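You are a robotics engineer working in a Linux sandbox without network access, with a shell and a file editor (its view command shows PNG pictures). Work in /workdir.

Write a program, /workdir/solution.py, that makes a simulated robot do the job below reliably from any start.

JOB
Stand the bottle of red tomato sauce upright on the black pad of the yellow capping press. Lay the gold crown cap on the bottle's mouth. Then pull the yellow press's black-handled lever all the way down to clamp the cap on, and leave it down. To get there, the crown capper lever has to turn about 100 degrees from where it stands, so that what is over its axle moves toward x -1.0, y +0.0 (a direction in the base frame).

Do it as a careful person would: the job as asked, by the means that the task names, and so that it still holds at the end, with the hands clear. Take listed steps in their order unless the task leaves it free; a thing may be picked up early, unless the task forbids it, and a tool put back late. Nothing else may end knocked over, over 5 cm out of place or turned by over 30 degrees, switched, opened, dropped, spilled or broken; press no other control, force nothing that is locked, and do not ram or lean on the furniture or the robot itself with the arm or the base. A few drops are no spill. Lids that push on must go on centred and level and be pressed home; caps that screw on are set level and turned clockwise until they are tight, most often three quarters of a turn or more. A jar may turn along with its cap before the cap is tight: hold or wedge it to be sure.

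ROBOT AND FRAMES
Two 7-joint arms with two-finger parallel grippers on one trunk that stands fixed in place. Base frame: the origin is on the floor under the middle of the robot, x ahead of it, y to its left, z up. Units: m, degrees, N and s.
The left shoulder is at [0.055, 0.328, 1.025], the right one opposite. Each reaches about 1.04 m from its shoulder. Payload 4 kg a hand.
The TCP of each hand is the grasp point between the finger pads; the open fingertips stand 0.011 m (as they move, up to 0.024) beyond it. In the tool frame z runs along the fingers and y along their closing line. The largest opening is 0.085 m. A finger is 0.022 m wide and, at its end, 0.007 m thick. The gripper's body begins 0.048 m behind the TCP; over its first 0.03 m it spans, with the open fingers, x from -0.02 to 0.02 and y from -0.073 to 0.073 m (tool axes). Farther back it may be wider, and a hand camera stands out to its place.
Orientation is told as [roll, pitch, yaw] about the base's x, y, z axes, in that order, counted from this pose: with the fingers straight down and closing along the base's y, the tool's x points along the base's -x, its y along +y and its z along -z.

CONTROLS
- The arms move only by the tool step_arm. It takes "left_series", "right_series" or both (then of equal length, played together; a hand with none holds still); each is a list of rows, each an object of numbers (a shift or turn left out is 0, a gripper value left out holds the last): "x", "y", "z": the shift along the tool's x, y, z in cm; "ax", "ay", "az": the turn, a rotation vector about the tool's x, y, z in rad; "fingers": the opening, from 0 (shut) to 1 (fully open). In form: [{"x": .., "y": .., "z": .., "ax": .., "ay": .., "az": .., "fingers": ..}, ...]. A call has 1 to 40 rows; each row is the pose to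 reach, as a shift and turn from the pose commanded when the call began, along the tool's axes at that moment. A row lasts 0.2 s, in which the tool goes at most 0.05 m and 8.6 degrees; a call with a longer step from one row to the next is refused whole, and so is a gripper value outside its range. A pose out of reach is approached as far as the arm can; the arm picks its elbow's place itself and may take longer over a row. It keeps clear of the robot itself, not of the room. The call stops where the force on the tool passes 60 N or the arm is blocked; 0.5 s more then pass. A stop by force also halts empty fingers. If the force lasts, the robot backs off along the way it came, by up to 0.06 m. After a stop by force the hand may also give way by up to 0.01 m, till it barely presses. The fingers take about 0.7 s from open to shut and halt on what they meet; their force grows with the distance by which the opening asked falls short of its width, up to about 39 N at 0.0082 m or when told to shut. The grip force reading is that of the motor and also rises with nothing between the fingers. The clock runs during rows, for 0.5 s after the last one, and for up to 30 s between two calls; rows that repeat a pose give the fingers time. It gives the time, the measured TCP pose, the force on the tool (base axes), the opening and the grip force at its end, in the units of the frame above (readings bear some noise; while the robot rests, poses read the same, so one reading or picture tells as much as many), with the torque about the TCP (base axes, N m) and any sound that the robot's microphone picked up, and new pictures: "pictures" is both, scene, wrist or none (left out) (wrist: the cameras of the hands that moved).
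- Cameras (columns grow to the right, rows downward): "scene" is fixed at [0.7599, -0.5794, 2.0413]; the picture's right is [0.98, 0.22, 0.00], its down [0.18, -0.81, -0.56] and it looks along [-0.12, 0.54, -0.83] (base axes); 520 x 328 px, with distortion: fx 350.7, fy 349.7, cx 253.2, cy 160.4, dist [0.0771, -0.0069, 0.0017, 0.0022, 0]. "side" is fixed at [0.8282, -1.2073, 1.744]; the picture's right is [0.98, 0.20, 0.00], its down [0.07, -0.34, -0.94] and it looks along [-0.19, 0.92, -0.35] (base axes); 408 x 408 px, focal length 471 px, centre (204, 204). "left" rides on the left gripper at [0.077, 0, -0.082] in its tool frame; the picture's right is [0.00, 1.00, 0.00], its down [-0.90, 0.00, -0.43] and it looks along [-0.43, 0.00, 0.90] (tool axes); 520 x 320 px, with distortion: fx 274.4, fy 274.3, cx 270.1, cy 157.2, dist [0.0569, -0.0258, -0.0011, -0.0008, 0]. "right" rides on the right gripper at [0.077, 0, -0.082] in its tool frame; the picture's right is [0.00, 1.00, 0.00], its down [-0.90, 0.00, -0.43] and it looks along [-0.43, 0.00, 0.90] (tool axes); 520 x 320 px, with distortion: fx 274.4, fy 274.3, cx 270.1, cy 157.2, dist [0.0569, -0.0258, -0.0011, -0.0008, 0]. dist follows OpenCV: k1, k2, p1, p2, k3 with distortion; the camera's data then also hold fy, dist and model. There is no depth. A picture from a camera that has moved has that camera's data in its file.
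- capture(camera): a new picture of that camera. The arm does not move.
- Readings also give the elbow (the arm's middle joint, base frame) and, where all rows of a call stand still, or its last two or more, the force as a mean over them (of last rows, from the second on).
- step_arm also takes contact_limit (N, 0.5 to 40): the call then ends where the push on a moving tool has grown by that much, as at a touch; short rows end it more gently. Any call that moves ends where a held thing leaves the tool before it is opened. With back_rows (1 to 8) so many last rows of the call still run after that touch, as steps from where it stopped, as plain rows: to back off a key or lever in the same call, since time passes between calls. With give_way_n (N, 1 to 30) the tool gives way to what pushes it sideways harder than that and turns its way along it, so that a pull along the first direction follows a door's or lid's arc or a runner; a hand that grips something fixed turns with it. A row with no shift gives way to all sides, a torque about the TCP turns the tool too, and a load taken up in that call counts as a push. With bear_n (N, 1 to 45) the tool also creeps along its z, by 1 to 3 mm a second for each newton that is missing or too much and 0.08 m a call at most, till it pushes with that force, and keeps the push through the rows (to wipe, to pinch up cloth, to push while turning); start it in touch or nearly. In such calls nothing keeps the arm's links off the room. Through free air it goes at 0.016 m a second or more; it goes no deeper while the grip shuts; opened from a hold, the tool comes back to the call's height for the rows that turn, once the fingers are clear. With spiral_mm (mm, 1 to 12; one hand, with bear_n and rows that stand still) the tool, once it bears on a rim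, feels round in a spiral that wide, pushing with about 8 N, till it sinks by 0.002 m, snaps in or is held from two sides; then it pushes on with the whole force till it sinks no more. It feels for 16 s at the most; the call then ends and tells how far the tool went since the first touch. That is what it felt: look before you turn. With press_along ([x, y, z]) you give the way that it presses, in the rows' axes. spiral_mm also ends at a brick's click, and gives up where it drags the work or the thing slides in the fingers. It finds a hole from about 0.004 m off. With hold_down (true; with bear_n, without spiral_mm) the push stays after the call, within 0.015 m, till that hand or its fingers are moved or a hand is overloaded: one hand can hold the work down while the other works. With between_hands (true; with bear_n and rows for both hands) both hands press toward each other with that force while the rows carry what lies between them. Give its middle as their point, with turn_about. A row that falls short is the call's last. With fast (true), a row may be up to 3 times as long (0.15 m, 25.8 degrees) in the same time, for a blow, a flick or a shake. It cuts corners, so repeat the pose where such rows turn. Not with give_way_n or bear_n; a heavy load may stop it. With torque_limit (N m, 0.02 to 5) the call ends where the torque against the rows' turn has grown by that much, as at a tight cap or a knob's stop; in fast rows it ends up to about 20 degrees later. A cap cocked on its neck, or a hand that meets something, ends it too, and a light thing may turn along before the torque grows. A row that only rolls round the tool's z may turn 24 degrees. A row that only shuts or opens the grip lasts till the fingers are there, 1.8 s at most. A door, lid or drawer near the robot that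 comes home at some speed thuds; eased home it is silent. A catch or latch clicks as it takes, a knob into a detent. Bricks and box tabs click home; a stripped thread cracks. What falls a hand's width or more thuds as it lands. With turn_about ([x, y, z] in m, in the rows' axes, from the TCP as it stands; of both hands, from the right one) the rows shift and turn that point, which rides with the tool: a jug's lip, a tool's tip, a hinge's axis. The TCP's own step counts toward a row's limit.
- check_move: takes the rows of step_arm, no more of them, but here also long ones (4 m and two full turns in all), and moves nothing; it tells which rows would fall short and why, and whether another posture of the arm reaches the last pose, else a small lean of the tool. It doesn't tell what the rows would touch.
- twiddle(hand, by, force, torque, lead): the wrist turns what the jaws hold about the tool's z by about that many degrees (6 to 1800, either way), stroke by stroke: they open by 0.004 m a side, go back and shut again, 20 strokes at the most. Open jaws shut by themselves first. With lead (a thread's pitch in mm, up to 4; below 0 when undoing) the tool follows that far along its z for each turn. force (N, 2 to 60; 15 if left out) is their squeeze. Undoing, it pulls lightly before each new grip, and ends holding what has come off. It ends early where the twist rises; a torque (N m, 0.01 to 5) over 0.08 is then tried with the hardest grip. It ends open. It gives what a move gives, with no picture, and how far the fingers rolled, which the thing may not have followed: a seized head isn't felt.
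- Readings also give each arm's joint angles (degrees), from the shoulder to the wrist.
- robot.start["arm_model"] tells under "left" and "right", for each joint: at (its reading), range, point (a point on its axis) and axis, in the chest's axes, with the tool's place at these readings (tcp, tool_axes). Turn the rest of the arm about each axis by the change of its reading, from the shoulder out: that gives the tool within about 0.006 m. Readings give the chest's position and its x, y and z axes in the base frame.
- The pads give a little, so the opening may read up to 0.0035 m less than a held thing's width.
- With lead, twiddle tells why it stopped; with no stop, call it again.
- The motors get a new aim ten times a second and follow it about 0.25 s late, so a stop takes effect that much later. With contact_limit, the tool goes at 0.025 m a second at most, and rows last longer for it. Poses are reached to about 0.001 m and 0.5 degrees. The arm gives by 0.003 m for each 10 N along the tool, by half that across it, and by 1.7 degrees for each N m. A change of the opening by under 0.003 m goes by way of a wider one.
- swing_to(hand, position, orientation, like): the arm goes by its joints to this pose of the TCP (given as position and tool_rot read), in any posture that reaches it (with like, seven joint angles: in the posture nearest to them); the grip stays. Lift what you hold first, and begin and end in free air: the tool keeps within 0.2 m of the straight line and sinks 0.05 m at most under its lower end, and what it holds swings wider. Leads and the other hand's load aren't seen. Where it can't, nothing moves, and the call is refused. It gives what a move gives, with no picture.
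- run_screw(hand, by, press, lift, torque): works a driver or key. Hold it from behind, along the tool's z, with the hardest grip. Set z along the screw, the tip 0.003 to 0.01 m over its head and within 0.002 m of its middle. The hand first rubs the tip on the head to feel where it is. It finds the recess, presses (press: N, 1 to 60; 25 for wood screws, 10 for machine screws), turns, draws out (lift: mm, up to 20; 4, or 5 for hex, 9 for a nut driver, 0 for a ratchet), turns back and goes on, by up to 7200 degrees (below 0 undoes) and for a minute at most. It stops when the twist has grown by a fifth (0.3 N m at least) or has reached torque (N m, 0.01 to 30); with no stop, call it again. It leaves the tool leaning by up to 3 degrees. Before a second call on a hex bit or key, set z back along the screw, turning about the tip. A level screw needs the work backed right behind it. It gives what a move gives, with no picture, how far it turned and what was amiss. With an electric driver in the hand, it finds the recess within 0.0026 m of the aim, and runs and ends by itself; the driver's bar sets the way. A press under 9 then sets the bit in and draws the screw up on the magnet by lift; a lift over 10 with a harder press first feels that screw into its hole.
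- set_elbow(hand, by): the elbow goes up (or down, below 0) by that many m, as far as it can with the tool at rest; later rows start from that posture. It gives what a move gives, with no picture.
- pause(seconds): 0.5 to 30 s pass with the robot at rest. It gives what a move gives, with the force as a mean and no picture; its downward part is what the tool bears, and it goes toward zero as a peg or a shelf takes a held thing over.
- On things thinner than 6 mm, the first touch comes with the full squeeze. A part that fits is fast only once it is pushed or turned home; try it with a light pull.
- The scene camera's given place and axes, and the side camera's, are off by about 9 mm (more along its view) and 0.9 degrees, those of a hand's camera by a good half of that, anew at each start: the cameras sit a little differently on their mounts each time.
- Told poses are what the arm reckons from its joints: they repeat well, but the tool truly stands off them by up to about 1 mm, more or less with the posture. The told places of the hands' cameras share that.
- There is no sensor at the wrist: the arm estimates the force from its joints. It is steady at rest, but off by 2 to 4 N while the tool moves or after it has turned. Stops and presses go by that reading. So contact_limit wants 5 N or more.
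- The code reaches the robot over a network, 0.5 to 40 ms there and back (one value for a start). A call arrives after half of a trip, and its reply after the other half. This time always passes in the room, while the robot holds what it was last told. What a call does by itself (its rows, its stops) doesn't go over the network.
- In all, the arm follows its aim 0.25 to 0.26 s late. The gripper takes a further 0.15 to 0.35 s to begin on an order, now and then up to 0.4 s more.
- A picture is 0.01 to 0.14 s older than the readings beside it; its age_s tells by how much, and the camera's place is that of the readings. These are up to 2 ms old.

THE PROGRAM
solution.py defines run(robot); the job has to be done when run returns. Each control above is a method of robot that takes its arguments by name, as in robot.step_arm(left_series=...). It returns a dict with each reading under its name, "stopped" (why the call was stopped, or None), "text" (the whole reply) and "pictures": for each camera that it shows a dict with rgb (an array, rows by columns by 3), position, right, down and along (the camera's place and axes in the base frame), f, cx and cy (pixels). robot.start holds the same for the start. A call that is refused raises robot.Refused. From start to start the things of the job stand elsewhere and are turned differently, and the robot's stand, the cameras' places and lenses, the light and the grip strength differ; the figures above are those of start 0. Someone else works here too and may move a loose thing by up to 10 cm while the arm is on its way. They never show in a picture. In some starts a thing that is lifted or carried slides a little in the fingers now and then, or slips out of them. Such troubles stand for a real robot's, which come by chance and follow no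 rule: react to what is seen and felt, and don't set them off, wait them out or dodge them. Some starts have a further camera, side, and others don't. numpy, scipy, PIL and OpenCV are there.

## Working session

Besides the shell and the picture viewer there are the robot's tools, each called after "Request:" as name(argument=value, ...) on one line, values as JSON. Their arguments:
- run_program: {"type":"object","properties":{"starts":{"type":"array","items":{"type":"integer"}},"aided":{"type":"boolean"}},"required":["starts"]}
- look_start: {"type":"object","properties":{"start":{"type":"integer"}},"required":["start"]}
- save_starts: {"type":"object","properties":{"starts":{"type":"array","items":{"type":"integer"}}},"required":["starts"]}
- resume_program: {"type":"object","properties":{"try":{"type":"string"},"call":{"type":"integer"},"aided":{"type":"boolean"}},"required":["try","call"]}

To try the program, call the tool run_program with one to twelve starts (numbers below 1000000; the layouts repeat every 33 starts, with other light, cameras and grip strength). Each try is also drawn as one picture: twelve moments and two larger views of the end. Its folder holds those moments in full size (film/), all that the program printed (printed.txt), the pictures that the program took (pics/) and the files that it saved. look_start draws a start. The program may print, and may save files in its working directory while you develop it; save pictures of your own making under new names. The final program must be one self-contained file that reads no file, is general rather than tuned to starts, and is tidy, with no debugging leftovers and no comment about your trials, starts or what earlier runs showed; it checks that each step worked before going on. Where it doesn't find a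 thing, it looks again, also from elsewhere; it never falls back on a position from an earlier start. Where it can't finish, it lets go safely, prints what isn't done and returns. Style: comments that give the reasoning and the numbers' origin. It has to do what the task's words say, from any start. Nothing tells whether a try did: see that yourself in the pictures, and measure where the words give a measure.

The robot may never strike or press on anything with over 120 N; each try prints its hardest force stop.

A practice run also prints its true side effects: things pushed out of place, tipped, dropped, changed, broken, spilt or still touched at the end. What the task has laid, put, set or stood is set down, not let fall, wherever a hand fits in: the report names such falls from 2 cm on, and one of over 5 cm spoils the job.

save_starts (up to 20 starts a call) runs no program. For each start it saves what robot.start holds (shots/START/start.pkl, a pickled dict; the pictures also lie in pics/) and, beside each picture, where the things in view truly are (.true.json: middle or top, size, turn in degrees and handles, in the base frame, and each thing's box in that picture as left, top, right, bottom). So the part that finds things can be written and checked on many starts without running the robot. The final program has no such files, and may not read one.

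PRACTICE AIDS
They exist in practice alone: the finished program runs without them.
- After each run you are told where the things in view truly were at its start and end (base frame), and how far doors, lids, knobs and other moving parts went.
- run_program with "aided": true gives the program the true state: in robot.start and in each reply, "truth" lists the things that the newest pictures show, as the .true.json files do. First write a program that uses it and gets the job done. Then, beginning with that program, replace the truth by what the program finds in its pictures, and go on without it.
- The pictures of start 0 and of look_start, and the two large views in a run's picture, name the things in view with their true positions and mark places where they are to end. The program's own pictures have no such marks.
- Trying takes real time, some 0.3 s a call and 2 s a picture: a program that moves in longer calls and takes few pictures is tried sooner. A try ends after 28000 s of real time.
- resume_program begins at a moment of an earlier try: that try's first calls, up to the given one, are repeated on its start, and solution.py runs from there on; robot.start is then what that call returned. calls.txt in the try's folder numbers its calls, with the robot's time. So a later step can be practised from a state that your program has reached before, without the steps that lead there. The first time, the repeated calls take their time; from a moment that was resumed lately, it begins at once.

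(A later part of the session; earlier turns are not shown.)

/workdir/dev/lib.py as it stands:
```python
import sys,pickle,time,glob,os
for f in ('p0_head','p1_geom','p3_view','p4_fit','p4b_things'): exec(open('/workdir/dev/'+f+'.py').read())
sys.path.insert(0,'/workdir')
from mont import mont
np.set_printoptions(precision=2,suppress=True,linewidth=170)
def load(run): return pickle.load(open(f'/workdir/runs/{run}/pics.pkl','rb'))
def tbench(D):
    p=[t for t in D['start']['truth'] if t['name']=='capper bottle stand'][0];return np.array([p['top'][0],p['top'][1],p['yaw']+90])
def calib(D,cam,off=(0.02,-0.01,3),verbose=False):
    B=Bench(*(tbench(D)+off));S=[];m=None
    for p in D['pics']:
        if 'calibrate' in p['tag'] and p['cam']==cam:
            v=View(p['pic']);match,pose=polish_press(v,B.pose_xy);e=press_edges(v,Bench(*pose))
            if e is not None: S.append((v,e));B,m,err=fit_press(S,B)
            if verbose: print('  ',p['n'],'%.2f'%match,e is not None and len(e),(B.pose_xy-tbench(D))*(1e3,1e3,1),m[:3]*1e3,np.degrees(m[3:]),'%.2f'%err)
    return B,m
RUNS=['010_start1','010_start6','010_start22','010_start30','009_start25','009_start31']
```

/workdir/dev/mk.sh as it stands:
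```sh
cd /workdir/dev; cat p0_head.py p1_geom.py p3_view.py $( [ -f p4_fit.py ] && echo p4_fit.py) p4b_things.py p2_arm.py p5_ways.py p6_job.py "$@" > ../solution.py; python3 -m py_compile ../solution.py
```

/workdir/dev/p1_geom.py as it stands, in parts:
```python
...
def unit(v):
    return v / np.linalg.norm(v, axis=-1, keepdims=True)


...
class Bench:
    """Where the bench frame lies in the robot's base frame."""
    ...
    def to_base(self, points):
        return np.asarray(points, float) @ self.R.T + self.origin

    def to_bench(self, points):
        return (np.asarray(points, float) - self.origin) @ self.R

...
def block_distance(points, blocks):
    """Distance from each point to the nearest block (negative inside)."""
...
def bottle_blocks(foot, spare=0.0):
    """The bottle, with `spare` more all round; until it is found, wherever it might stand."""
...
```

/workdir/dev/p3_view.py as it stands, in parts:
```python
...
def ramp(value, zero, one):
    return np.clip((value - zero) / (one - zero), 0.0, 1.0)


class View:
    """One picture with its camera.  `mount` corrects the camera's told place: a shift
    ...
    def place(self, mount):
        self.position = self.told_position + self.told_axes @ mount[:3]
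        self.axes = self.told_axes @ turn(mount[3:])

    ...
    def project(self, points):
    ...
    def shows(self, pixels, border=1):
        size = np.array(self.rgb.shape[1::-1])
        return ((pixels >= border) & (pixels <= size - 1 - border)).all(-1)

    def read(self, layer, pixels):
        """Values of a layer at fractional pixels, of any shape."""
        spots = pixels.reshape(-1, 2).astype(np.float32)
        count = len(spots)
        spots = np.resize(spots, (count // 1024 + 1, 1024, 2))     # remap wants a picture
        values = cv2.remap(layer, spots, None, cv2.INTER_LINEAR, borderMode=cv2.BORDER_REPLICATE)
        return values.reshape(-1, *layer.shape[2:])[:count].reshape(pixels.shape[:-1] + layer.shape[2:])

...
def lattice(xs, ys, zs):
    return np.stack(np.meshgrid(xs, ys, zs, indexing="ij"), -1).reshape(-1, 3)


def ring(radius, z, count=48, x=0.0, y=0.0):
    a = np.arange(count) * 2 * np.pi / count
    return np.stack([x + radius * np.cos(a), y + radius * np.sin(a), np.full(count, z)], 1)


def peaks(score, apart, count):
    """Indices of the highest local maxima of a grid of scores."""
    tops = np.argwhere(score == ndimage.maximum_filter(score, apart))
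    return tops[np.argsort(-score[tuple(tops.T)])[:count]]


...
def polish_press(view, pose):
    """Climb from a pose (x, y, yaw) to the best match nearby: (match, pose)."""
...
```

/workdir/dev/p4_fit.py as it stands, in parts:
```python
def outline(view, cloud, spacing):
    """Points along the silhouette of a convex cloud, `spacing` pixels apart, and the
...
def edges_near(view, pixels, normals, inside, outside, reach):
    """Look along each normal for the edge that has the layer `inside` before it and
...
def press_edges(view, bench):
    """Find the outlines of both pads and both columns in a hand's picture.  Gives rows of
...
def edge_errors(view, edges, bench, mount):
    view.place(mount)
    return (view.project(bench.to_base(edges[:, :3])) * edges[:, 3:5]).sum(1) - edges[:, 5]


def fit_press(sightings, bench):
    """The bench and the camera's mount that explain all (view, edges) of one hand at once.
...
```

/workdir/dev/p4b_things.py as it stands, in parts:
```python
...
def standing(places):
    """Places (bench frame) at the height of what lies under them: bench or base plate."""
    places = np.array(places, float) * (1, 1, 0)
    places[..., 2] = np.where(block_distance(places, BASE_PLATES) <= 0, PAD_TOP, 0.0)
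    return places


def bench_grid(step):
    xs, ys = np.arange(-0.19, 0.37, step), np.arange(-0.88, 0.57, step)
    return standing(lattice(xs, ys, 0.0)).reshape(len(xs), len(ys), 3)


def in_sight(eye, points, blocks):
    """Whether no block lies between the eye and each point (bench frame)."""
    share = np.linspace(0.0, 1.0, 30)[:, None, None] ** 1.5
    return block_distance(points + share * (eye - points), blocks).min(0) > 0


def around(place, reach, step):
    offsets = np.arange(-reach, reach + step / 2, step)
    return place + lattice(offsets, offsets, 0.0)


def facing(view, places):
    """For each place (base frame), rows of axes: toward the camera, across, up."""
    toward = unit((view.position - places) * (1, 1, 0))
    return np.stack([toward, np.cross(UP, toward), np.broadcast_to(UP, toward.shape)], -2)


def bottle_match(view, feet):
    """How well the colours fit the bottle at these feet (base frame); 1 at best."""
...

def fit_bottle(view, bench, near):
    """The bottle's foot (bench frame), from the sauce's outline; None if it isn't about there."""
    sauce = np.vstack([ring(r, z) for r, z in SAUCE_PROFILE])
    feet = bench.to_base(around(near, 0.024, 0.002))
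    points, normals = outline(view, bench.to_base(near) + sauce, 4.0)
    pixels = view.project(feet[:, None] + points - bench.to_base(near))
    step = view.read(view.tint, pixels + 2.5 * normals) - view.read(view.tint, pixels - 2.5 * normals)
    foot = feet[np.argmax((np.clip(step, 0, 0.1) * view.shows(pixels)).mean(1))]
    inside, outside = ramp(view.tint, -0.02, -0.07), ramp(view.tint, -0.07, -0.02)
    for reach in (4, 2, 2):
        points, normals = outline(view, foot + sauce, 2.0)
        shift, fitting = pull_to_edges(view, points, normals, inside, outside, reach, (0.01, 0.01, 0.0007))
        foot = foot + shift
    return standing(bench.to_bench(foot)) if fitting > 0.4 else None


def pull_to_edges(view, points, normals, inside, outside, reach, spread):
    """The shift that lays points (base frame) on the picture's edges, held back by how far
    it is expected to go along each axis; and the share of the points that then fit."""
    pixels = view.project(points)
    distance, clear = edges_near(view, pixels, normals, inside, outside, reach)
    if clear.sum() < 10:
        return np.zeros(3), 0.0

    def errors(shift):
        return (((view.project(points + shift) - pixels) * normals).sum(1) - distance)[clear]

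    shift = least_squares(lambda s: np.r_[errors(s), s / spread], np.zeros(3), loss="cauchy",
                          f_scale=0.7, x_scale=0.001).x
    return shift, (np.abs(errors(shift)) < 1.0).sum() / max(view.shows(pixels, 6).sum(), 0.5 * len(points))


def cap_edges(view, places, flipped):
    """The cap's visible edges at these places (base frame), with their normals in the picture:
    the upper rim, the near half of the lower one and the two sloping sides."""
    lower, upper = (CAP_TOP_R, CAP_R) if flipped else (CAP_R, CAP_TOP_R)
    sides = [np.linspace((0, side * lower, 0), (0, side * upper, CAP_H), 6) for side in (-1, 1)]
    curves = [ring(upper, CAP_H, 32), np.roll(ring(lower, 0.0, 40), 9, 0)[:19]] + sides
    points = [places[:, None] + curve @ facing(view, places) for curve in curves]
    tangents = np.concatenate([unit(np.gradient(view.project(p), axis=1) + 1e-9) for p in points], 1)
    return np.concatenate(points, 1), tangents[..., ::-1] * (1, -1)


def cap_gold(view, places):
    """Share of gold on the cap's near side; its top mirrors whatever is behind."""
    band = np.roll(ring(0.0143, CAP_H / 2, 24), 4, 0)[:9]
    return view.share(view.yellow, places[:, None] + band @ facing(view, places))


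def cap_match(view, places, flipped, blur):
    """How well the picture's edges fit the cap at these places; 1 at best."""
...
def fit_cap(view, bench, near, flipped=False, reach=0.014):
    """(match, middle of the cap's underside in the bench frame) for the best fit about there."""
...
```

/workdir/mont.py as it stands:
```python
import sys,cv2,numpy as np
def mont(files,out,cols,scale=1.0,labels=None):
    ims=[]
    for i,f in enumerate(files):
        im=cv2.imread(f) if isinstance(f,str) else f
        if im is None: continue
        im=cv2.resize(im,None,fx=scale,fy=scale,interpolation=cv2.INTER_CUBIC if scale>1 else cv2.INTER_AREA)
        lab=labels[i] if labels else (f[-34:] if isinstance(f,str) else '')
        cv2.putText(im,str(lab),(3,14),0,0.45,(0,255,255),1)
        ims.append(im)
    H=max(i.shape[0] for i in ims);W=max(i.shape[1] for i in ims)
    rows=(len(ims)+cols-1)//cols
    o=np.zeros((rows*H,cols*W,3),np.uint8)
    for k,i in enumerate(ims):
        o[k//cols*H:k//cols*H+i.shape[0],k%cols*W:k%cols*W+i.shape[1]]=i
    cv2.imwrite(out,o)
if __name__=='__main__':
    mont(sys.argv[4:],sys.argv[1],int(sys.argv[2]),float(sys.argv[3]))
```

```bash
cd /workdir/dev; python3 - <<'E'
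s=open('p4b_things.py').read()
a=s.index('def fit_bottle');b=s.index('def cap_edges')
s=s[:a]+'''def spot_bottle(view, bench):
    """(match, foot in the bench frame) of the best place on the whole bench."""
    feet = bench_grid(0.005).reshape(-1, 3)
    match = bottle_match(view, bench.to_base(feet))
    best = np.flatnonzero(match > match.max() - 0.04)
    best = best[np.linalg.norm(feet[best] - feet[np.argmax(match)], axis=1) < 0.06]
    return match.max(), standing(feet[best].mean(0))


def fit_bottle(view, bench, near):
    """(share of the sauce's outline that fits, foot in the bench frame) for the best place
    about there.  For low views only: seen from above, the glass mirrors too much."""
    sauce = np.vstack([ring(r, z) for r, z in SAUCE_PROFILE])
    foot = bench.to_base(near)
    shifts = lattice(np.arange(-0.04, 0.041, 0.004), np.arange(-0.016, 0.017, 0.001), 0.0) @ facing(view, foot)
    points, normals = outline(view, foot + sauce, 4.0)
    pixels = view.project(points + shifts[:, None])
    step = view.read(view.tint, pixels + 2.5 * normals) - view.read(view.tint, pixels - 2.5 * normals)
    foot = foot + shifts[np.argmax((np.clip(step, 0, 0.1) * view.shows(pixels)).mean(1))]
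    inside, outside = ramp(view.tint, -0.02, -0.07), ramp(view.tint, -0.07, -0.02)
    for reach in (3, 2, 1.5):
        foot[2] = BENCH_Z + standing(bench.to_bench(foot))[2]
        points, normals = outline(view, foot + sauce, 2.0)
        shift, fitting = pull_to_edges(view, points, normals, inside, outside, reach, (0.01, 0.01, 0.0003))
        foot = foot + shift
    return fitting, standing(bench.to_bench(foot))


'''+s[s.index('def pull_to_edges'):]
s+='''

def spot_cap(view, bench, blocks):
    """(match, place in the bench frame, whether upside down) of the best place on the whole
    bench.  Gold that lies in line with any block isn't the cap but brass or paint."""
    grid = bench_grid(0.004)
    places = grid.reshape(-1, 3)
    gold = cap_gold(view, bench.to_base(places))
    tried = np.flatnonzero(gold > 0.4)
    tried = tried[in_sight(bench.to_bench(view.position), places[tried] + CAP_H / 2 * UP, blocks)]
    if not len(tried):
        return 0.0, None, False
    match = np.zeros(len(places))
    blur = 0.002 * view.focal[0] / np.median(np.linalg.norm(bench.to_base(places[tried]) - view.position, axis=1))
    match[tried] = cap_match(view, bench.to_base(places[tried]), False, max(blur, 0.8))
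    return max(((*fit_cap(view, bench, grid[i, j], flipped, 0.006), flipped)
                for i, j in peaks(match.reshape(grid.shape[:2]), 5, 4) if match.reshape(grid.shape[:2])[i, j] > 0
                for flipped in (False, True)), key=lambda found: found[0], default=(0.0, None, False))
'''
s=s.replace("    return block_distance(points + share * (eye - points), blocks).min(0) > 0\n","    return block_distance(points + share * (eye - points), blocks).min(0) > 0.002\n").replace("np.linspace(0.0, 1.0, 30)[:, None, None] ** 1.5","np.linspace(0.0, 1.0, 40)[:, None, None] ** 1.5")
open('p4b_things.py','w').write(s)
E
cat > b3.py <<'E'
from lib import *
rng=np.random.default_rng(0)
for r in (sys.argv[1:] or RUNS[:4]):
    D=load(r);TB=Bench(*tbench(D));C={};out=[]
    for p in D['pics']:
        if p['cam'] in('left','right') and 'sauce bottle' in p['truth'] and 'stand_b' in p['tag'] and p['n']<70:
            if p['cam'] not in C: C[p['cam']]=calib(D,p['cam'])
            B,m=C[p['cam']];v=View(p['pic'],m);f=standing(TB.to_bench(p['truth']['sauce bottle']['centre']))
            sc,e=fit_bottle(v,B,f+np.r_[rng.uniform(-.011,.011,2),0]);ax=facing(v,B.to_base(f))@B.R
            wrong=max(fit_bottle(v,B,f+ax[1]*o)[0] for o in(-.06,-.03,.03,.06))
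            out.append('%d d%.2f %.2f(%.2f) %s'%(p['n'],np.linalg.norm(v.position-B.to_base(f)),sc,wrong,(ax@(e-f)*1e3)[:2].round(1)))
    print(r,[(c,((b.pose_xy-TB.pose_xy)*(1e3,1e3,1)).round(1).tolist()) for c,(b,m) in C.items()]);print('   '+' | '.join(out))
E
python3 b3.py 010_start{1,6,22,30} 011_start{0,1,5,6,18,20}
```

```text
010_start1 [('right', [0.3, -0.0, 0.1])]
   29 d0.28 0.80(0.82) [-0.1  0.1] | 31 d0.20 0.66(0.73) [0.6 0.6] | 33 d0.12 0.00(0.07) [-48.  -18.1] | 47 d0.24 0.86(0.85) [-0.5 -0.1]
010_start6 [('right', [0.0, 1.0, 0.1])]
   29 d0.29 0.80(0.07) [1.1 0.4] | 31 d0.21 0.67(0.06) [0.6 0.1] | 33 d0.13 0.19(0.15) [-0.3  0.1] | 47 d0.25 0.75(0.75) [-1.4 -0.1]
010_start22 [('left', [1.2, -0.3, -0.0])]
   23 d0.29 0.74(0.08) [0.5 0.9] | 25 d0.21 0.76(0.26) [0.5 0.6] | 27 d0.13 0.31(0.21) [-0.8  1.1] | 45 d0.26 0.74(0.76) [0.1 0.6] | 50 d0.28 0.79(0.08) [-0.4  0.2] | 52 d0.20 0.75(0.76) [0.3 0.2] | 54 d0.12 0.23(0.12) [ 0.  -0.2] | 68 d0.24 0.80(0.80) [-0.6  1. ]
010_start30 [('right', [0.4, -1.6, -0.1])]
   27 d0.28 0.80(0.32) [ 2.2 -0.3] | 29 d0.20 0.71(0.70) [ 1.8 -0.5] | 31 d0.12 0.06(0.04) [-36. -12.] | 45 d0.24 0.73(0.73) [ 0.5 -0.2] | 49 d0.28 0.65(0.06) [ 0.8 -1. ] | 51 d0.20 0.67(0.25) [ 0.7 -0.2] | 53 d0.12 0.12(0.24) [-39.6 -13.2] | 67 d0.23 0.63(0.24) [ 0.8 -1.5]
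011_start0 [('right', [-0.6, -0.2, 0.0])]
   25 d0.28 0.69(0.71) [-0.1  0.5] | 27 d0.20 0.54(0.17) [-0.3  0.6] | 29 d0.12 0.03(0.12) [-2.6  0.5] | 43 d0.24 0.64(0.63) [-1.1  0.7]
011_start1 [('right', [0.2, -0.0, 0.1])]
   29 d0.28 0.84(0.83) [-0.6  0.2] | 31 d0.20 0.61(0.66) [0.1 0.5] | 33 d0.12 0.00(0.06) [ 6.7 -1.4] | 47 d0.24 0.78(0.31) [-0.5 -0.6]
011_start5 [('left', [2.0, -0.8, -0.2])]
   26 d0.29 0.52(0.49) [8.8 0.9] | 28 d0.21 0.46(0.40) [-1.4  0.2] | 30 d0.13 0.07(0.00) [-7.1 -1.1] | 44 d0.25 0.58(0.12) [-1.9  1.4]
011_start6 [('right', [0.1, 1.2, -0.1])]
   22 d0.29 0.83(0.15) [-0.2  0.4] | 24 d0.21 0.72(0.25) [-0.1  0.6] | 26 d0.13 0.20(0.18) [-1.7  0.7] | 40 d0.25 0.79(0.76) [-1.1  0.3]
011_start18 [('right', [0.2, -0.1, -0.0])]
   29 d0.28 0.69(0.18) [0.7 0.7] | 31 d0.20 0.50(0.09) [0.2 0.8] | 33 d0.12 0.34(0.27) [-13.3   4.5] | 51 d0.25 0.62(0.15) [-3.5  0.3]
011_start20 [('left', [-1.2, -1.6, -0.0])]
   24 d0.28 0.58(0.61) [-0.3 -0.6] | 26 d0.20 0.44(0.13) [ 0.5 -1. ] | 28 d0.12 0.07(0.07) [ 4.8 -1.8] | 42 d0.24 0.47(0.44) [-0.4 -1.3]
```

```bash
cd /workdir/dev; cat > k2.py <<'E'
from lib import *
rng=np.random.default_rng(0)
for r in sys.argv[1:]:
    D=load(r);TB=Bench(*tbench(D));C={};out=[]
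    for p in D['pics']:
        if p['cam'] in('left','right') and 'crown cap' in p['truth'] and ('cap' in p['tag'] or 'calib' in p['tag']):
            if p['cam'] not in C: C[p['cam']]=calib(D,p['cam'])
            B,m=C[p['cam']];v=View(p['pic'],m);f=TB.to_bench(p['truth']['crown cap']['centre'])-0.003*UP
            ax=facing(v,B.to_base(f))@B.R;t=time.process_time()
            if not v.shows(v.project(B.to_base(f)),10): continue
            if 'calib' in p['tag']:
                bot=standing(TB.to_bench(p['truth']['sauce bottle']['centre'])) if 'sauce bottle' in p['truth'] else None
                sc,e,fl=spot_cap(v,B,FURNITURE+(bottle_blocks(bot) if bot is not None and bot[2]>0 else []));e=f*0 if e is None else e
                out.append('%d SPOT d%.2f %.2f %s %s'%(p['n'],np.linalg.norm(v.position-B.to_base(f)),sc,'FLIP' if fl else '',(ax@(e-f)*1e3).round(1)))
            else:
                near=f+np.r_[rng.uniform(-.006,.006,2),0];sc,e=fit_cap(v,B,near);s2=fit_cap(v,B,near,True)[0];w=max(fit_cap(v,B,f+ax[1]*o)[0] for o in(-.045,.045))
                out.append('%d d%.2f %.2f(f%.2f w%.2f) %s'%(p['n'],np.linalg.norm(v.position-B.to_base(f)),sc,s2,w,(ax@(e-f)*1e3).round(1)))
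    print(r,[(c,((b.pose_xy-TB.pose_xy)*(1e3,1e3,1)).round(1).tolist()) for c,(b,m) in C.items()]);print('   '+' | '.join(out))
E
time python3 k2.py 010_start{1,6,22,30} 011_start{0,1,5,6,18,20}
```

```text
010_start1 [('right', [0.3, -0.0, 0.1]), ('left', [0.1, 0.6, -0.1])]
   3 SPOT d0.74 0.64  [315.8 276.6   9.7] | 7 SPOT d0.65 0.68  [320.  267.7   9.8] | 12 SPOT d0.57 0.72  [0.9 0.6 0.1] | 20 SPOT d0.56 0.77  [0.3 0.2 0.1] | 62 SPOT d0.33 0.68 FLIP [ -4.6 240.2   9.7] | 66 SPOT d0.33 0.72  [1.7 0.7 0.7] | 70 SPOT d0.38 0.73  [145.  309.9   9.9] | 79 d0.21 0.79(f0.45 w0.20) [ 2.7 -0.5 -0.1] | 81 d0.14 0.80(f0.42 w0.18) [ 2.  -0.8 -0.2] | 83 d0.12 0.79(f0.35 w0.19) [ 2.4 -0.7 -1. ] | 86 d0.12 0.85(f0.33 w0.26) [ 2.9 -0.5 -0.5] | 91 d0.12 0.84(f0.36 w0.10) [ 0.5 -1.1 -0.8] | 93 d0.12 0.66(f0.36 w0.14) [ 0.3 -1.7 -0.6] | 95 d0.12 0.75(f0.39 w0.17) [ 0.8 -1.9 -0.5] | 97 d0.12 0.79(f0.49 w0.12) [ 0.4 -1.8 -1. ] | 100 d0.23 0.45(f0.25 w0.14) [ 0.1 -1.5 -1.6]
010_start6 [('right', [0.0, 1.0, 0.1])]
   3 SPOT d0.46 0.78  [ 0.7 -0.1 -0.1] | 6 SPOT d0.41 0.65  [-2.1 -0.3 -0.4] | 14 SPOT d0.42 0.65  [-2.9  0.  -0.4] | 21 SPOT d0.41 0.71  [-224.5   24.6    9.6] | 52 d0.21 0.81(f0.64 w0.16) [1.5 0.2 0.7] | 54 d0.14 0.87(f0.49 w0.18) [ 1.3 -0.1  0.2] | 56 d0.13 0.82(f0.52 w0.29) [ 1.5 -0.3 -0.3] | 59 d0.13 0.86(f0.57 w0.30) [3.  0.1 0.1] | 68 d0.21 0.81(f0.57 w0.19) [ 0.2  0.4 -0. ] | 70 d0.14 0.86(f0.51 w0.20) [0.7 0.3 0.1] | 72 d0.13 0.74(f0.42 w0.23) [ 2.   0.4 -0.1] | 75 d0.13 0.81(f0.47 w0.29) [ 2.5 -0.7  0.2] | 80 d0.13 0.79(f0.64 w0.09) [-0.7 -0.4 -0.6] | 82 d0.13 0.72(f0.44 w0.15) [1.3 0.9 0.3] | 84 d0.13 0.73(f0.61 w0.15) [1.4 0.5 0.6] | 86 d0.13 0.73(f0.48 w0.11) [0.7 0.3 0. ] | 89 d0.24 0.56(f0.36 w0.09) [-4.3 -0.2 -1.3]
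010_start22 [('left', [1.2, -0.3, -0.0])]
   3 SPOT d0.69 0.79 FLIP [250.6 196.6   9.7] | 7 SPOT d0.58 0.78 FLIP [289.3 127.6   9.9] | 11 SPOT d0.62 0.67  [281.7 116.8   9.6] | 15 SPOT d0.58 0.79 FLIP [289.4 126.7   9.9]
010_start30 [('right', [0.4, -1.6, -0.1])]
   5 SPOT d0.61 0.71 FLIP [183.3  52.1   9.9] | 8 SPOT d0.48 0.58  [ 61.9 176.    9.8] | 13 SPOT d0.48 0.59  [ 66.5 173.2   9.8] | 20 SPOT d0.56 0.61 FLIP [195.1  14.7   9.9]
011_start0 [('right', [-0.6, -0.2, 0.0])]
   3 SPOT d0.68 0.70  [218.5 160.9   9.5] | 12 SPOT d0.53 0.62  [343.2 161.1   9.6] | 49 d0.20 0.73(f0.43 w0.17) [ 0.4  0.3 -0.3] | 51 d0.13 0.84(f0.28 w0.14) [ 1.1  0.4 -0.2] | 53 d0.12 0.83(f0.39 w0.24) [ 1.4  0.5 -0.8] | 56 d0.12 0.79(f0.45 w0.30) [ 1.3  0.3 -0.8] | 61 d0.12 0.70(f0.49 w0.07) [ 0.5  0.7 -1.4] | 63 d0.12 0.51(f0.41 w0.13) [ 1.1  0.1 -0.3] | 65 d0.12 0.60(f0.37 w0.12) [-0.1  0.4 -0.7] | 67 d0.12 0.78(f0.43 w0.15) [-0.9  0.4 -0.9] | 70 d0.23 0.41(f0.22 w0.08) [-0.7  0.4 -1. ]
011_start1 [('right', [0.2, -0.0, 0.1]), ('left', [0.6, -0.7, -0.1])]
   3 SPOT d0.74 0.67  [314.  277.1   9.6] | 7 SPOT d0.65 0.63  [ 0.3  1.6 -0.1] | 12 SPOT d0.57 0.77 FLIP [ 191.7  315.  -139. ] | 20 SPOT d0.56 0.74  [0.4 0.6 0.1] | 63 SPOT d0.45 0.74  [138.8 196.9   9.4] | 72 SPOT d0.39 0.76  [ 41.1 263.8 -35. ] | 80 d0.20 0.82(f0.52 w0.11) [ 3.1  1.2 -2.3] | 82 d0.13 0.84(f0.31 w0.18) [ 2.8  0.8 -2.9] | 84 d0.12 0.83(f0.40 w0.21) [ 3.3  0.7 -2.8] | 87 d0.12 0.85(f0.36 w0.27) [ 3.6  0.7 -2.9] | 92 d0.12 0.84(f0.50 w0.09) [ 1.9  0.7 -2.7] | 94 d0.12 0.69(f0.24 w0.14) [ 1.8 -0.1 -2.7] | 96 d0.12 0.77(f0.39 w0.16) [ 2.3 -0.4 -3.1] | 98 d0.12 0.83(f0.38 w0.15) [ 1.3 -0.5 -3.5] | 101 d0.22 0.44(f-0.07 w0.14) [ 1.7 -0.1 -3.7]
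011_start5 [('left', [2.0, -0.8, -0.2])]
   3 SPOT d0.67 0.73 FLIP [142.7 112.7  10. ] | 7 SPOT d0.53 0.69  [168.6 -44.8   9.8] | 11 SPOT d0.52 0.56  [128.8 103.9   9.9] | 17 SPOT d0.53 0.68 FLIP [161.6  79.9  10. ] | 54 d0.21 0.69(f0.49 w0.61) [ 1.1 -0.8  0.7] | 56 d0.14 0.86(f0.32 w0.37) [ 0.9 -1.  -0.3] | 58 d0.13 0.76(f0.34 w0.29) [ 2.4 -0.6 -0.1] | 61 d0.13 0.69(f0.32 w0.27) [ 3.1 -0.6  0.3] | 66 d0.13 0.66(f0.50 w0.11) [ 2.1 -0.1 -0.5] | 68 d0.13 0.57(f0.38 w0.10) [ 1.7  0.2 -0. ] | 70 d0.13 0.61(f0.50 w0.11) [ 1.5 -0.6  0. ] | 72 d0.13 0.77(f0.39 w0.10) [ 0.4 -0.6 -0.4] | 75 d0.24 0.46(f0.26 w-0.02) [-1.3  0.  -0.5]
011_start6 [('right', [0.1, 1.2, -0.1])]
   3 SPOT d0.46 0.80  [ 0.5 -0.3 -0.2] | 6 SPOT d0.41 0.70  [-3.1 -0.1 -0.3] | 12 SPOT d0.39 0.73  [   1.5 -135.9    9.7] | 15 SPOT d0.41 0.72  [-221.5   30.5    9.5] | 48 d0.21 0.78(f0.61 w0.14) [ 0.1  0.8 -0.4] | 50 d0.14 0.90(f0.46 w0.19) [1.2 0.8 0.4] | 52 d0.13 0.81(f0.51 w0.24) [2.4 1.  0.1] | 55 d0.13 0.84(f0.53 w0.29) [3.2 1.1 0.2] | 60 d0.13 0.68(f0.40 w0.10) [-0.8  1.6 -0.5] | 62 d0.13 0.65(f0.47 w0.15) [1.7 1.5 0.1] | 64 d0.13 0.65(f0.54 w0.14) [ 0.5  1.  -0. ] | 66 d0.13 0.74(f0.53 w0.09) [ 0.4  0.8 -0.2] | 69 d0.24 0.57(f0.36 w0.12) [-4.1  0.1 -1. ]
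011_start18 [('right', [0.2, -0.1, -0.0]), ('left', [-0.7, -0.4, 0.0])]
   4 SPOT d0.62 0.86  [126.9 229.2   9.8] | 8 SPOT d0.51 0.70 FLIP [ 0.9 -1.3 -0.3] | 11 SPOT d0.43 0.81  [-166.2   60.3    8.8] | 19 SPOT d0.59 0.76  [168.2 200.6   9.8] | 64 SPOT d0.44 0.76 FLIP [ 24.9 123.7  10. ] | 67 SPOT d0.47 0.64 FLIP [81.1 97.6  9.9] | 73 SPOT d0.46 0.81 FLIP [ 39.3 114.8   9.9] | 76 SPOT d0.46 0.80  [ 97.2 208.5   9.7] | 80 d0.22 0.33(f0.23 w0.15) [ 1.9  0.6 -0.5] | 82 d0.15 0.19(f0.10 w0.13) [ 0.3  0.2 -1.5] | 84 d0.14 0.23(f0.18 w0.17) [-17.8  -7.3   2.9] | 87 d0.14 0.11(f0.22 w0.22) [18.4  0.1  2.5] | 92 d0.14 0.68(f0.55 w0.04) [ 3.5  0.2 -0.5] | 94 d0.14 0.66(f0.51 w0.08) [ 3.4 -0.  -0.9] | 96 d0.14 0.66(f0.51 w0.08) [ 3.1  0.2 -0.8] | 98 d0.14 0.86(f0.42 w0.09) [ 2.1  0.1 -1.1] | 101 d0.25 0.63(f0.40 w-0.00) [-1.4  0.1 -1.4]
011_start20 [('left', [-1.2, -1.6, -0.0])]
   3 SPOT d0.56 0.71  [76.1 53.3  9.8] | 6 SPOT d0.48 0.70  [ 93.  210.5   9.7] | 13 SPOT d0.48 0.65  [ 88.3 211.9   9.7] | 17 SPOT d0.46 0.77  [75.  53.7  9.8] | 50 d0.21 0.62(f0.45 w0.16) [ 0.5 -0.5  0.3] | 52 d0.14 0.74(f0.36 w0.16) [ 0.5 -0.1 -0.5] | 54 d0.12 0.77(f0.47 w0.25) [ 0.9 -0.3 -0.6] | 57 d0.12 0.78(f0.39 w0.18) [ 1.3 -0.4 -0.5] | 62 d0.12 0.81(f0.54 w0.08) [-0.3 -0.5 -0.7] | 64 d0.12 0.77(f0.38 w0.12) [-0.2 -0.3 -0.4] | 66 d0.12 0.78(f0.42 w0.10) [-0.2  0.3 -0.7] | 68 d0.12 0.82(f0.42 w0.10) [-0.8  0.2 -1.1] | 71 d0.24 0.51(f0.22 w0.11) [-3.3 -0.6 -2. ]
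real	0m25.230s
user	0m25.458s
sys	0m0.728s
```

```bash
cd /workdir/dev; cat > f1.py <<'E'
from lib import *
ims=[]
for r,ns in (('011_start18',(80,82,84)),('011_start5',(26,28)),('011_start20',(26,)),('011_start18',(4,)),('011_start5',(7,))):
    D=load(r)
    for p in D['pics']:
        if p['n'] in ns: ims.append(cv2.rotate(p['pic']['rgb'][...,::-1].copy(),cv2.ROTATE_180))
a=[]
for r,n in (('010_start1',70),('010_start22',23),('011_start20',24),('010_start6',14)):
    p=[p for p in load(r)['pics'] if p['n']==n][0];im=p['pic']['rgb'][...,::-1]
    ims.append(cv2.resize((255*(im[190:320,10:221]/255.)**0.6).astype(np.uint8),(520,320),interpolation=cv2.INTER_CUBIC))
mont(ims,'../v/a.png',3,1.2)
E
python3 f1.py
```

```text
(no output)
```

View /workdir/v/a.png

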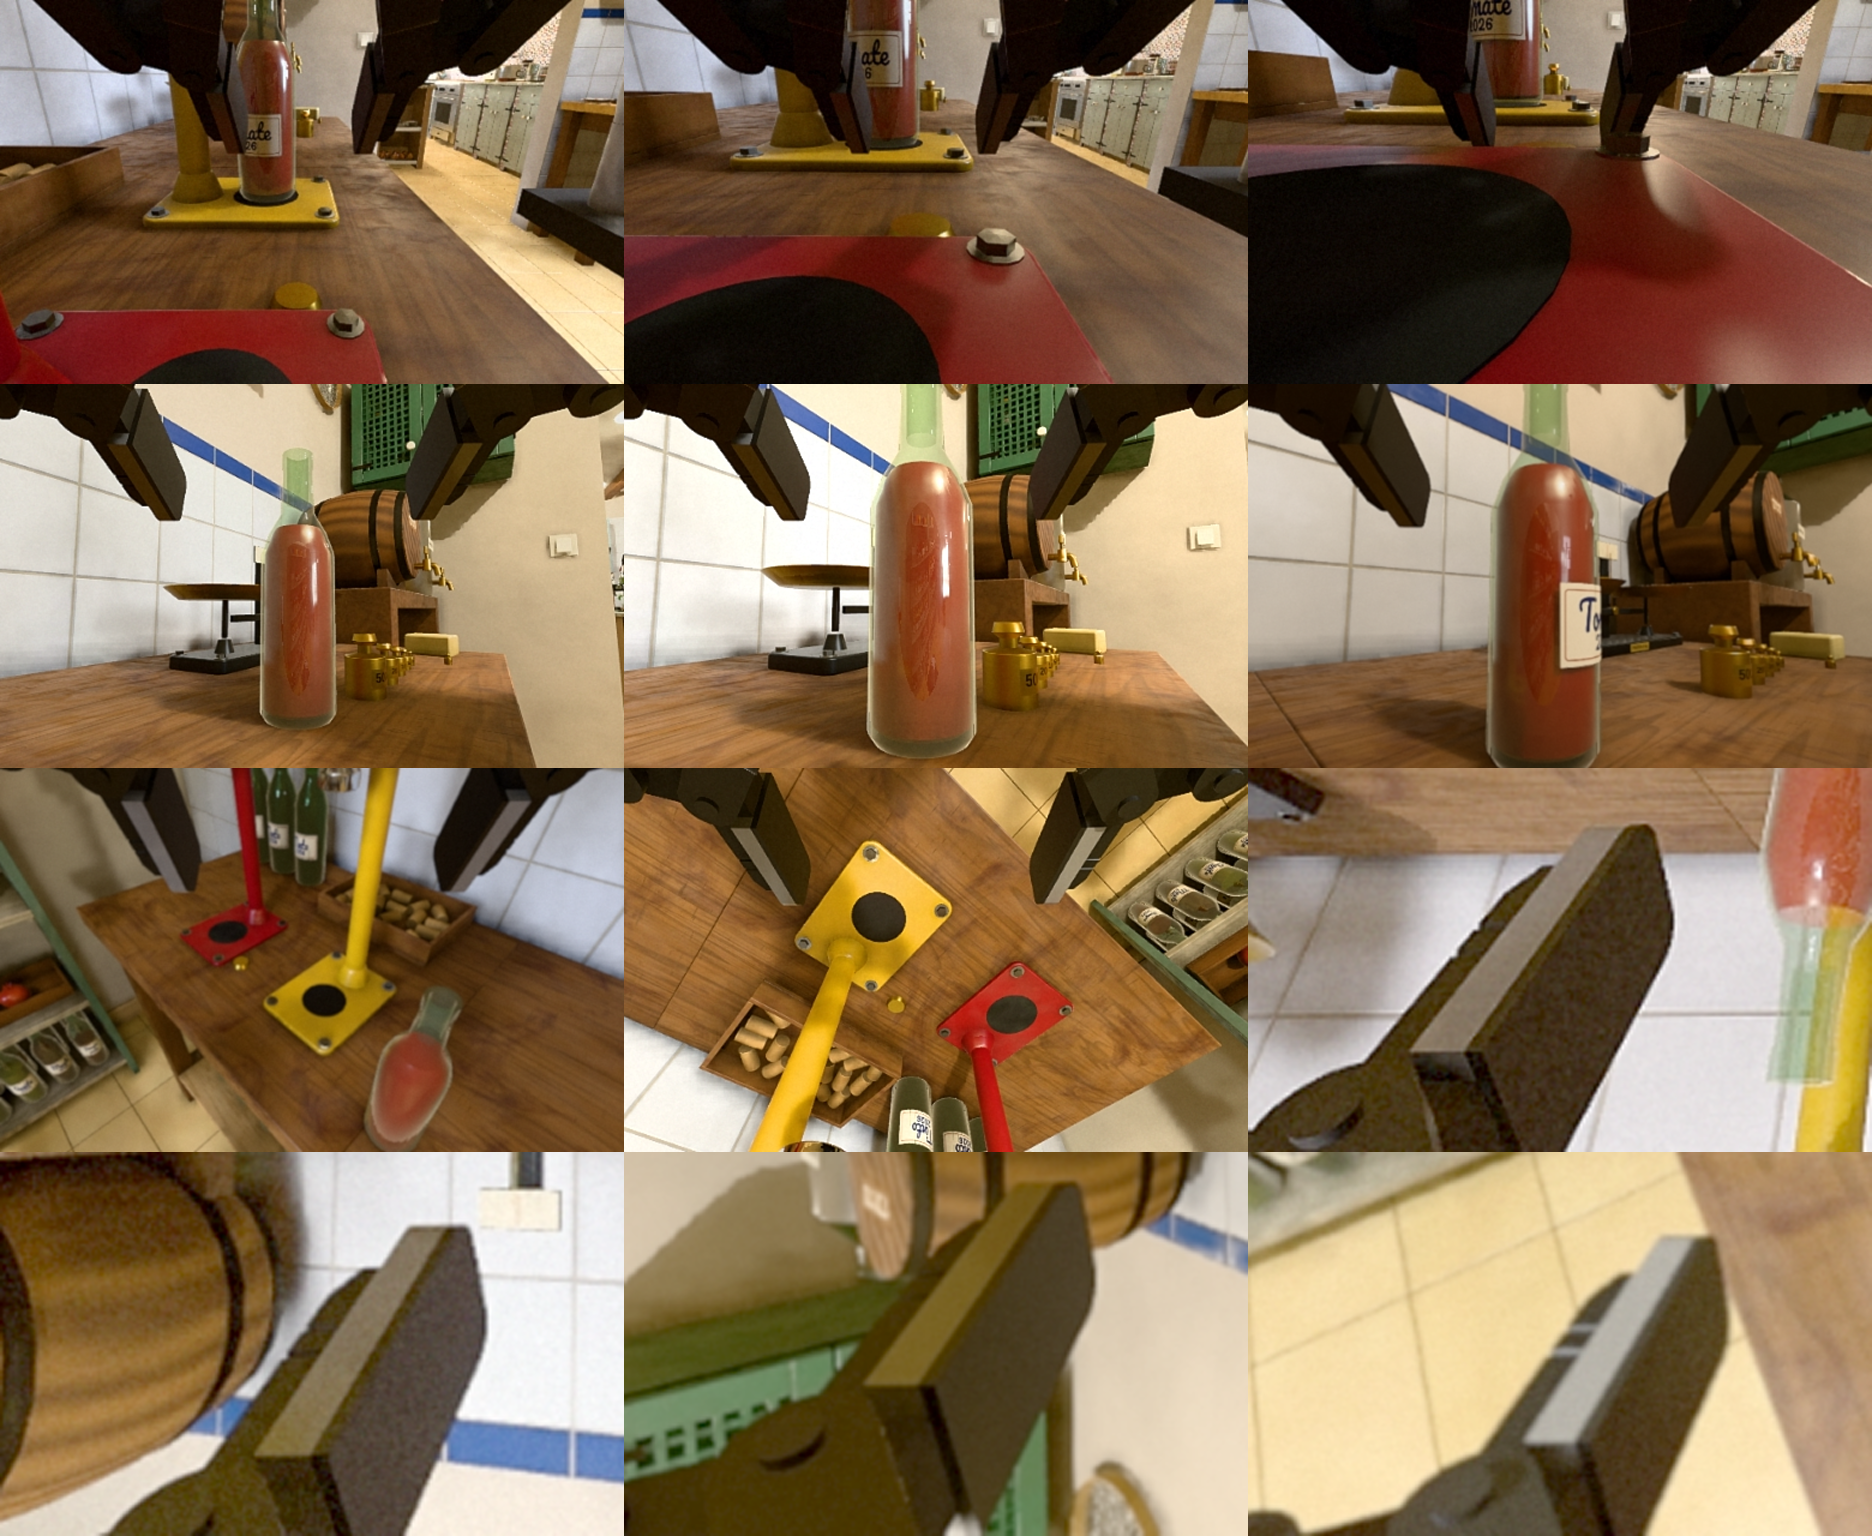

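```bash
cd /workdir/dev; cat > f2.py <<'E'
from lib import *
RUNS=['010_start1','010_start6','010_start22','010_start30']+['011_start%d'%i for i in (0,1,5,6,18,20)]
names='yi yo xn xf zt zs yf'.split();d=np.array([.0425,.050,.011,-.011,.011,.011,.0425])
def fingers(d):
    yi,yo,xn,xf,zt,zs,yf=d;S=[]
    for s in(-1,1):
        S+=[np.linspace((xn,s*(yi+.002),zs),(xn,s*(yo-.001),zs),6),np.linspace((xn-.005,s*yi,zt),(xf+.005,s*yi,zt),8),
            np.linspace((xf,s*yf,zt-.005),(xf,s*yf,zt-.028),14),np.linspace((xn,s*yo,zt-.001),(xn,s*yo,zt-.009),6)]
    return S
def contrast(view,colour,px,N,b):
    c=lambda o:np.linalg.norm(view.read(colour,px+o)-view.read(colour,px-o),axis=-1)
    return np.tanh((c(1.3*b*N)-c(1.3*b*N[...,::-1]*(1,-1)))/0.12)
sets=[]
for r in RUNS:
    D=load(r)
    for cam in('left','right'):
        B=Bench(*tbench(D));S=[];poses=[]
        for p in D['pics']:
            if 'calibrate' in p['tag'] and p['cam']==cam:
                v=View(p['pic']);e=press_edges(v,Bench(*polish_press(v,B.pose_xy)[1]))
                if e is not None: S.append((v,e));poses.append(p['pose'])
        if not S: continue
        B,m,err=fit_press(S,B)
        sh=around(np.zeros(3),.0048,.0006);sh=np.vstack([sh+(0,0,z) for z in np.arange(-.006,.0061,.001)]);sc=0
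        for (v,e),(p,R) in zip(S,poses):
            v.place(m);seg=[p+s@R.T for s in fingers(d)];N=np.vstack([unit(np.gradient(v.project(s),axis=0)) for s in seg])[:,::-1]*(1,-1)
            px=v.project(np.vstack(seg)-(sh@v.axes.T)[:,None]);sc=sc+contrast(v,cv2.GaussianBlur(np.log(v.rgb+15),(0,0),1.2),px,N,1.2).mean(1)/len(S)
        print(r,cam,len(S),'%.2f'%sc.max(),sh[sc.argmax()]*1e3)
        m0=m.copy();m[:3]+=sh[sc.argmax()];sets.append(dict(r=r,cam=cam,S=S,poses=poses,x=np.r_[B.pose_xy,m],m0=m0,tb=tbench(D)))
n=len(d);X=np.r_[d,np.concatenate([s['x'] for s in sets])]
for reach in(3,2,1.5):
    for i,s in enumerate(sets):
        s['F']=[]
        for (v,e),(p,R) in zip(s['S'],s['poses']):
            v.place(X[n+9*i+3:][:6]);seg=[p+q@R.T for q in fingers(X[:n])];N=np.vstack([unit(np.gradient(v.project(q),axis=0)) for q in seg])[:,::-1]*(1,-1)
            px=v.project(np.vstack(seg));one=np.ones_like(v.tint);dd,ok=edges_near(v,px,N,one,one,reach);s['F'].append((N,(px*N).sum(1)+dd,ok))
    def res(X,raw=False):
        F=np.vstack(fingers(X[:n]));o=[];f=[]
        for i,s in enumerate(sets):
            x=X[n+9*i:][:9]
            for (v,e),(p,R),(N,t,ok) in zip(s['S'],s['poses'],s['F']):
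                o.append(edge_errors(v,e,Bench(*x[:3]),x[3:]));q=(v.project(p+F@R.T)*N).sum(1)-t;o.append(q[ok]*0.5);f.append(np.where(ok,q,np.nan))
        return np.array(f) if raw else np.r_[np.concatenate(o),(X[:n]-d)*300]
    from scipy.sparse import lil_matrix
    X=least_squares(res,X,loss='soft_l1',f_scale=0.4,x_scale=np.r_[[1e-3]*n,np.tile(np.r_[1e-3,1e-3,.2,[1e-3]*6],len(sets))],max_nfev=12).x
    print(dict(zip(names,(X[:n]*1e3).round(2).tolist())))
f=res(X,True);print(np.nanmedian(f,0),np.nanmedian(np.abs(f)),np.isnan(f).mean())
for i,s in enumerate(sets):
    x=X[n+9*i:][:9];print(s['r'],s['cam'],(x[:3]-s['tb'])*(1e3,1e3,1),x[3:6]*1e3,np.degrees(x[6:]),'was',s['m0'][:3]*1e3,np.degrees(s['m0'][3:]))
E
time python3 f2.py
```

```text
010_start1 left 4 0.69 [-1.8 -1.8  2. ]
010_start1 right 4 0.91 [-0.  -1.2  0. ]
010_start6 right 4 0.89 [ 0.6 -1.8  1. ]
010_start22 left 4 0.82 [-0.  -1.2  0. ]
010_start30 right 4 0.90 [-1.2 -1.8  2. ]
011_start0 right 4 0.86 [-0.  -1.2  1. ]
011_start1 left 4 0.76 [-0.  -0.6  1. ]
011_start1 right 4 0.92 [-0.  -1.2  0. ]
011_start5 left 4 0.78 [-0.6 -0.6 -1. ]
011_start6 right 4 0.89 [ 1.2 -1.8  0. ]
011_start18 left 4 0.72 [-0.   0.6  1. ]
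011_start18 right 4 0.93 [ 0.6 -1.2  1. ]
011_start20 left 4 0.69 [ 0.6 -0.   1. ]
{'yi': 44.69, 'yo': 51.42, 'xn': 8.1, 'xf': -17.53, 'zt': 15.76, 'zs': 12.01, 'yf': 45.86}
{'yi': 45.02, 'yo': 52.21, 'xn': 6.85, 'xf': -17.96, 'zt': 16.48, 'zs': 13.48, 'yf': 46.08}
{'yi': 44.7, 'yo': 52.53, 'xn': 6.37, 'xf': -17.17, 'zt': 15.8, 'zs': 14.03, 'yf': 45.7}
[-0.57 -0.34  0.12 -0.05  0.07  0.01 -0.03 -0.08  0.01 -0.03 -0.05  0.01  0.11  0.67  0.05  0.07  0.16  0.09  0.04  0.05  0.15 -0.05 -0.04 -0.01  0.17  0.1   0.02  0.05
  0.4  -0.74  0.04  0.04  0.06  0.17  0.13  0.07 -0.26 -0.17 -0.25 -0.17  0.04  0.06 -0.05 -0.07 -0.02  0.04 -0.1  -0.46 -0.01  0.08  0.1   0.16  0.2   0.11  0.04  0.07
  0.07  0.08  0.18  0.15 -0.02  0.31 -0.03  0.99  0.05 -0.13 -0.13 -0.1 ] 0.6970755297945175 0.05967194570135747
010_start1 left [ 0.05  0.41 -0.2 ] [7.32 1.3  1.31] [-0.58  0.06 -0.05] was [8.7  1.71 0.54] [-0.54 -0.1  -0.13]
010_start1 right [ 0.2  -0.12  0.14] [6.83 1.11 2.81] [-0.14 -0.07 -0.06] was [6.16 0.99 2.84] [-0.15  0.01 -0.03]
010_start6 right [0.01 0.8  0.2 ] [ 1.56 -3.91 -8.75] [ 0.45  0.09 -0.48] was [ 0.69 -3.58 -8.69] [ 0.5   0.21 -0.39]
010_start22 left [ 1.16 -0.22  0.01] [-1.95 -0.02  2.32] [ 0.31 -0.2   0.36] was [-1.78 -0.19  2.74] [ 0.29 -0.21  0.39]
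010_start30 right [ 0.7  -1.2  -0.32] [ 2.46  1.31 10.15] [-0.33  0.06  0.36] was [3.61 1.59 8.08] [-0.31 -0.09  0.23]
011_start0 right [-0.61 -0.12 -0.02] [ 1.73 -2.7   3.86] [-0.11 -0.03 -0.12] was [ 1.67 -2.91  3.62] [-0.14 -0.02 -0.13]
011_start1 left [ 0.56 -0.62 -0.11] [6.84 0.3  2.04] [-0.61  0.1  -0.17] was [ 6.72 -0.08  2.02] [-0.66  0.11 -0.18]
011_start1 right [ 0.16 -0.13  0.14] [6.83 1.03 2.88] [-0.14 -0.07 -0.05] was [6.26 0.92 3.22] [-0.15  0.   -0.01]
011_start5 left [ 2.13 -0.72 -0.11] [-1.1   0.63 -9.68] [ 0.18 -0.13  0.26] was [-0.38  0.35 -8.38] [ 0.15 -0.19  0.32]
011_start6 right [ 0.03  1.01 -0.03] [ 1.68 -3.87 -8.6 ] [ 0.47  0.1  -0.29] was [ 0.27 -3.38 -8.84] [ 0.53  0.28 -0.22]
011_start18 left [-0.79 -0.43 -0.05] [  0.9    0.06 -15.02] [-0.03 -0.22 -0.35] was [  0.36  -0.33 -15.25] [-0.08 -0.15 -0.4 ]
011_start18 right [ 0.31 -0.2   0.  ] [ 6.33 -4.16 -2.66] [-0.6   0.13 -0.24] was [ 5.68 -4.   -2.63] [-0.57  0.2  -0.23]
011_start20 left [-1.11 -1.56 -0.02] [ 1.07  4.82 -0.36] [ 0.31 -0.04 -0.07] was [ 0.33  4.3  -0.63] [ 0.24  0.06 -0.06]
real	0m23.631s
user	0m26.231s
sys	0m0.827s
```

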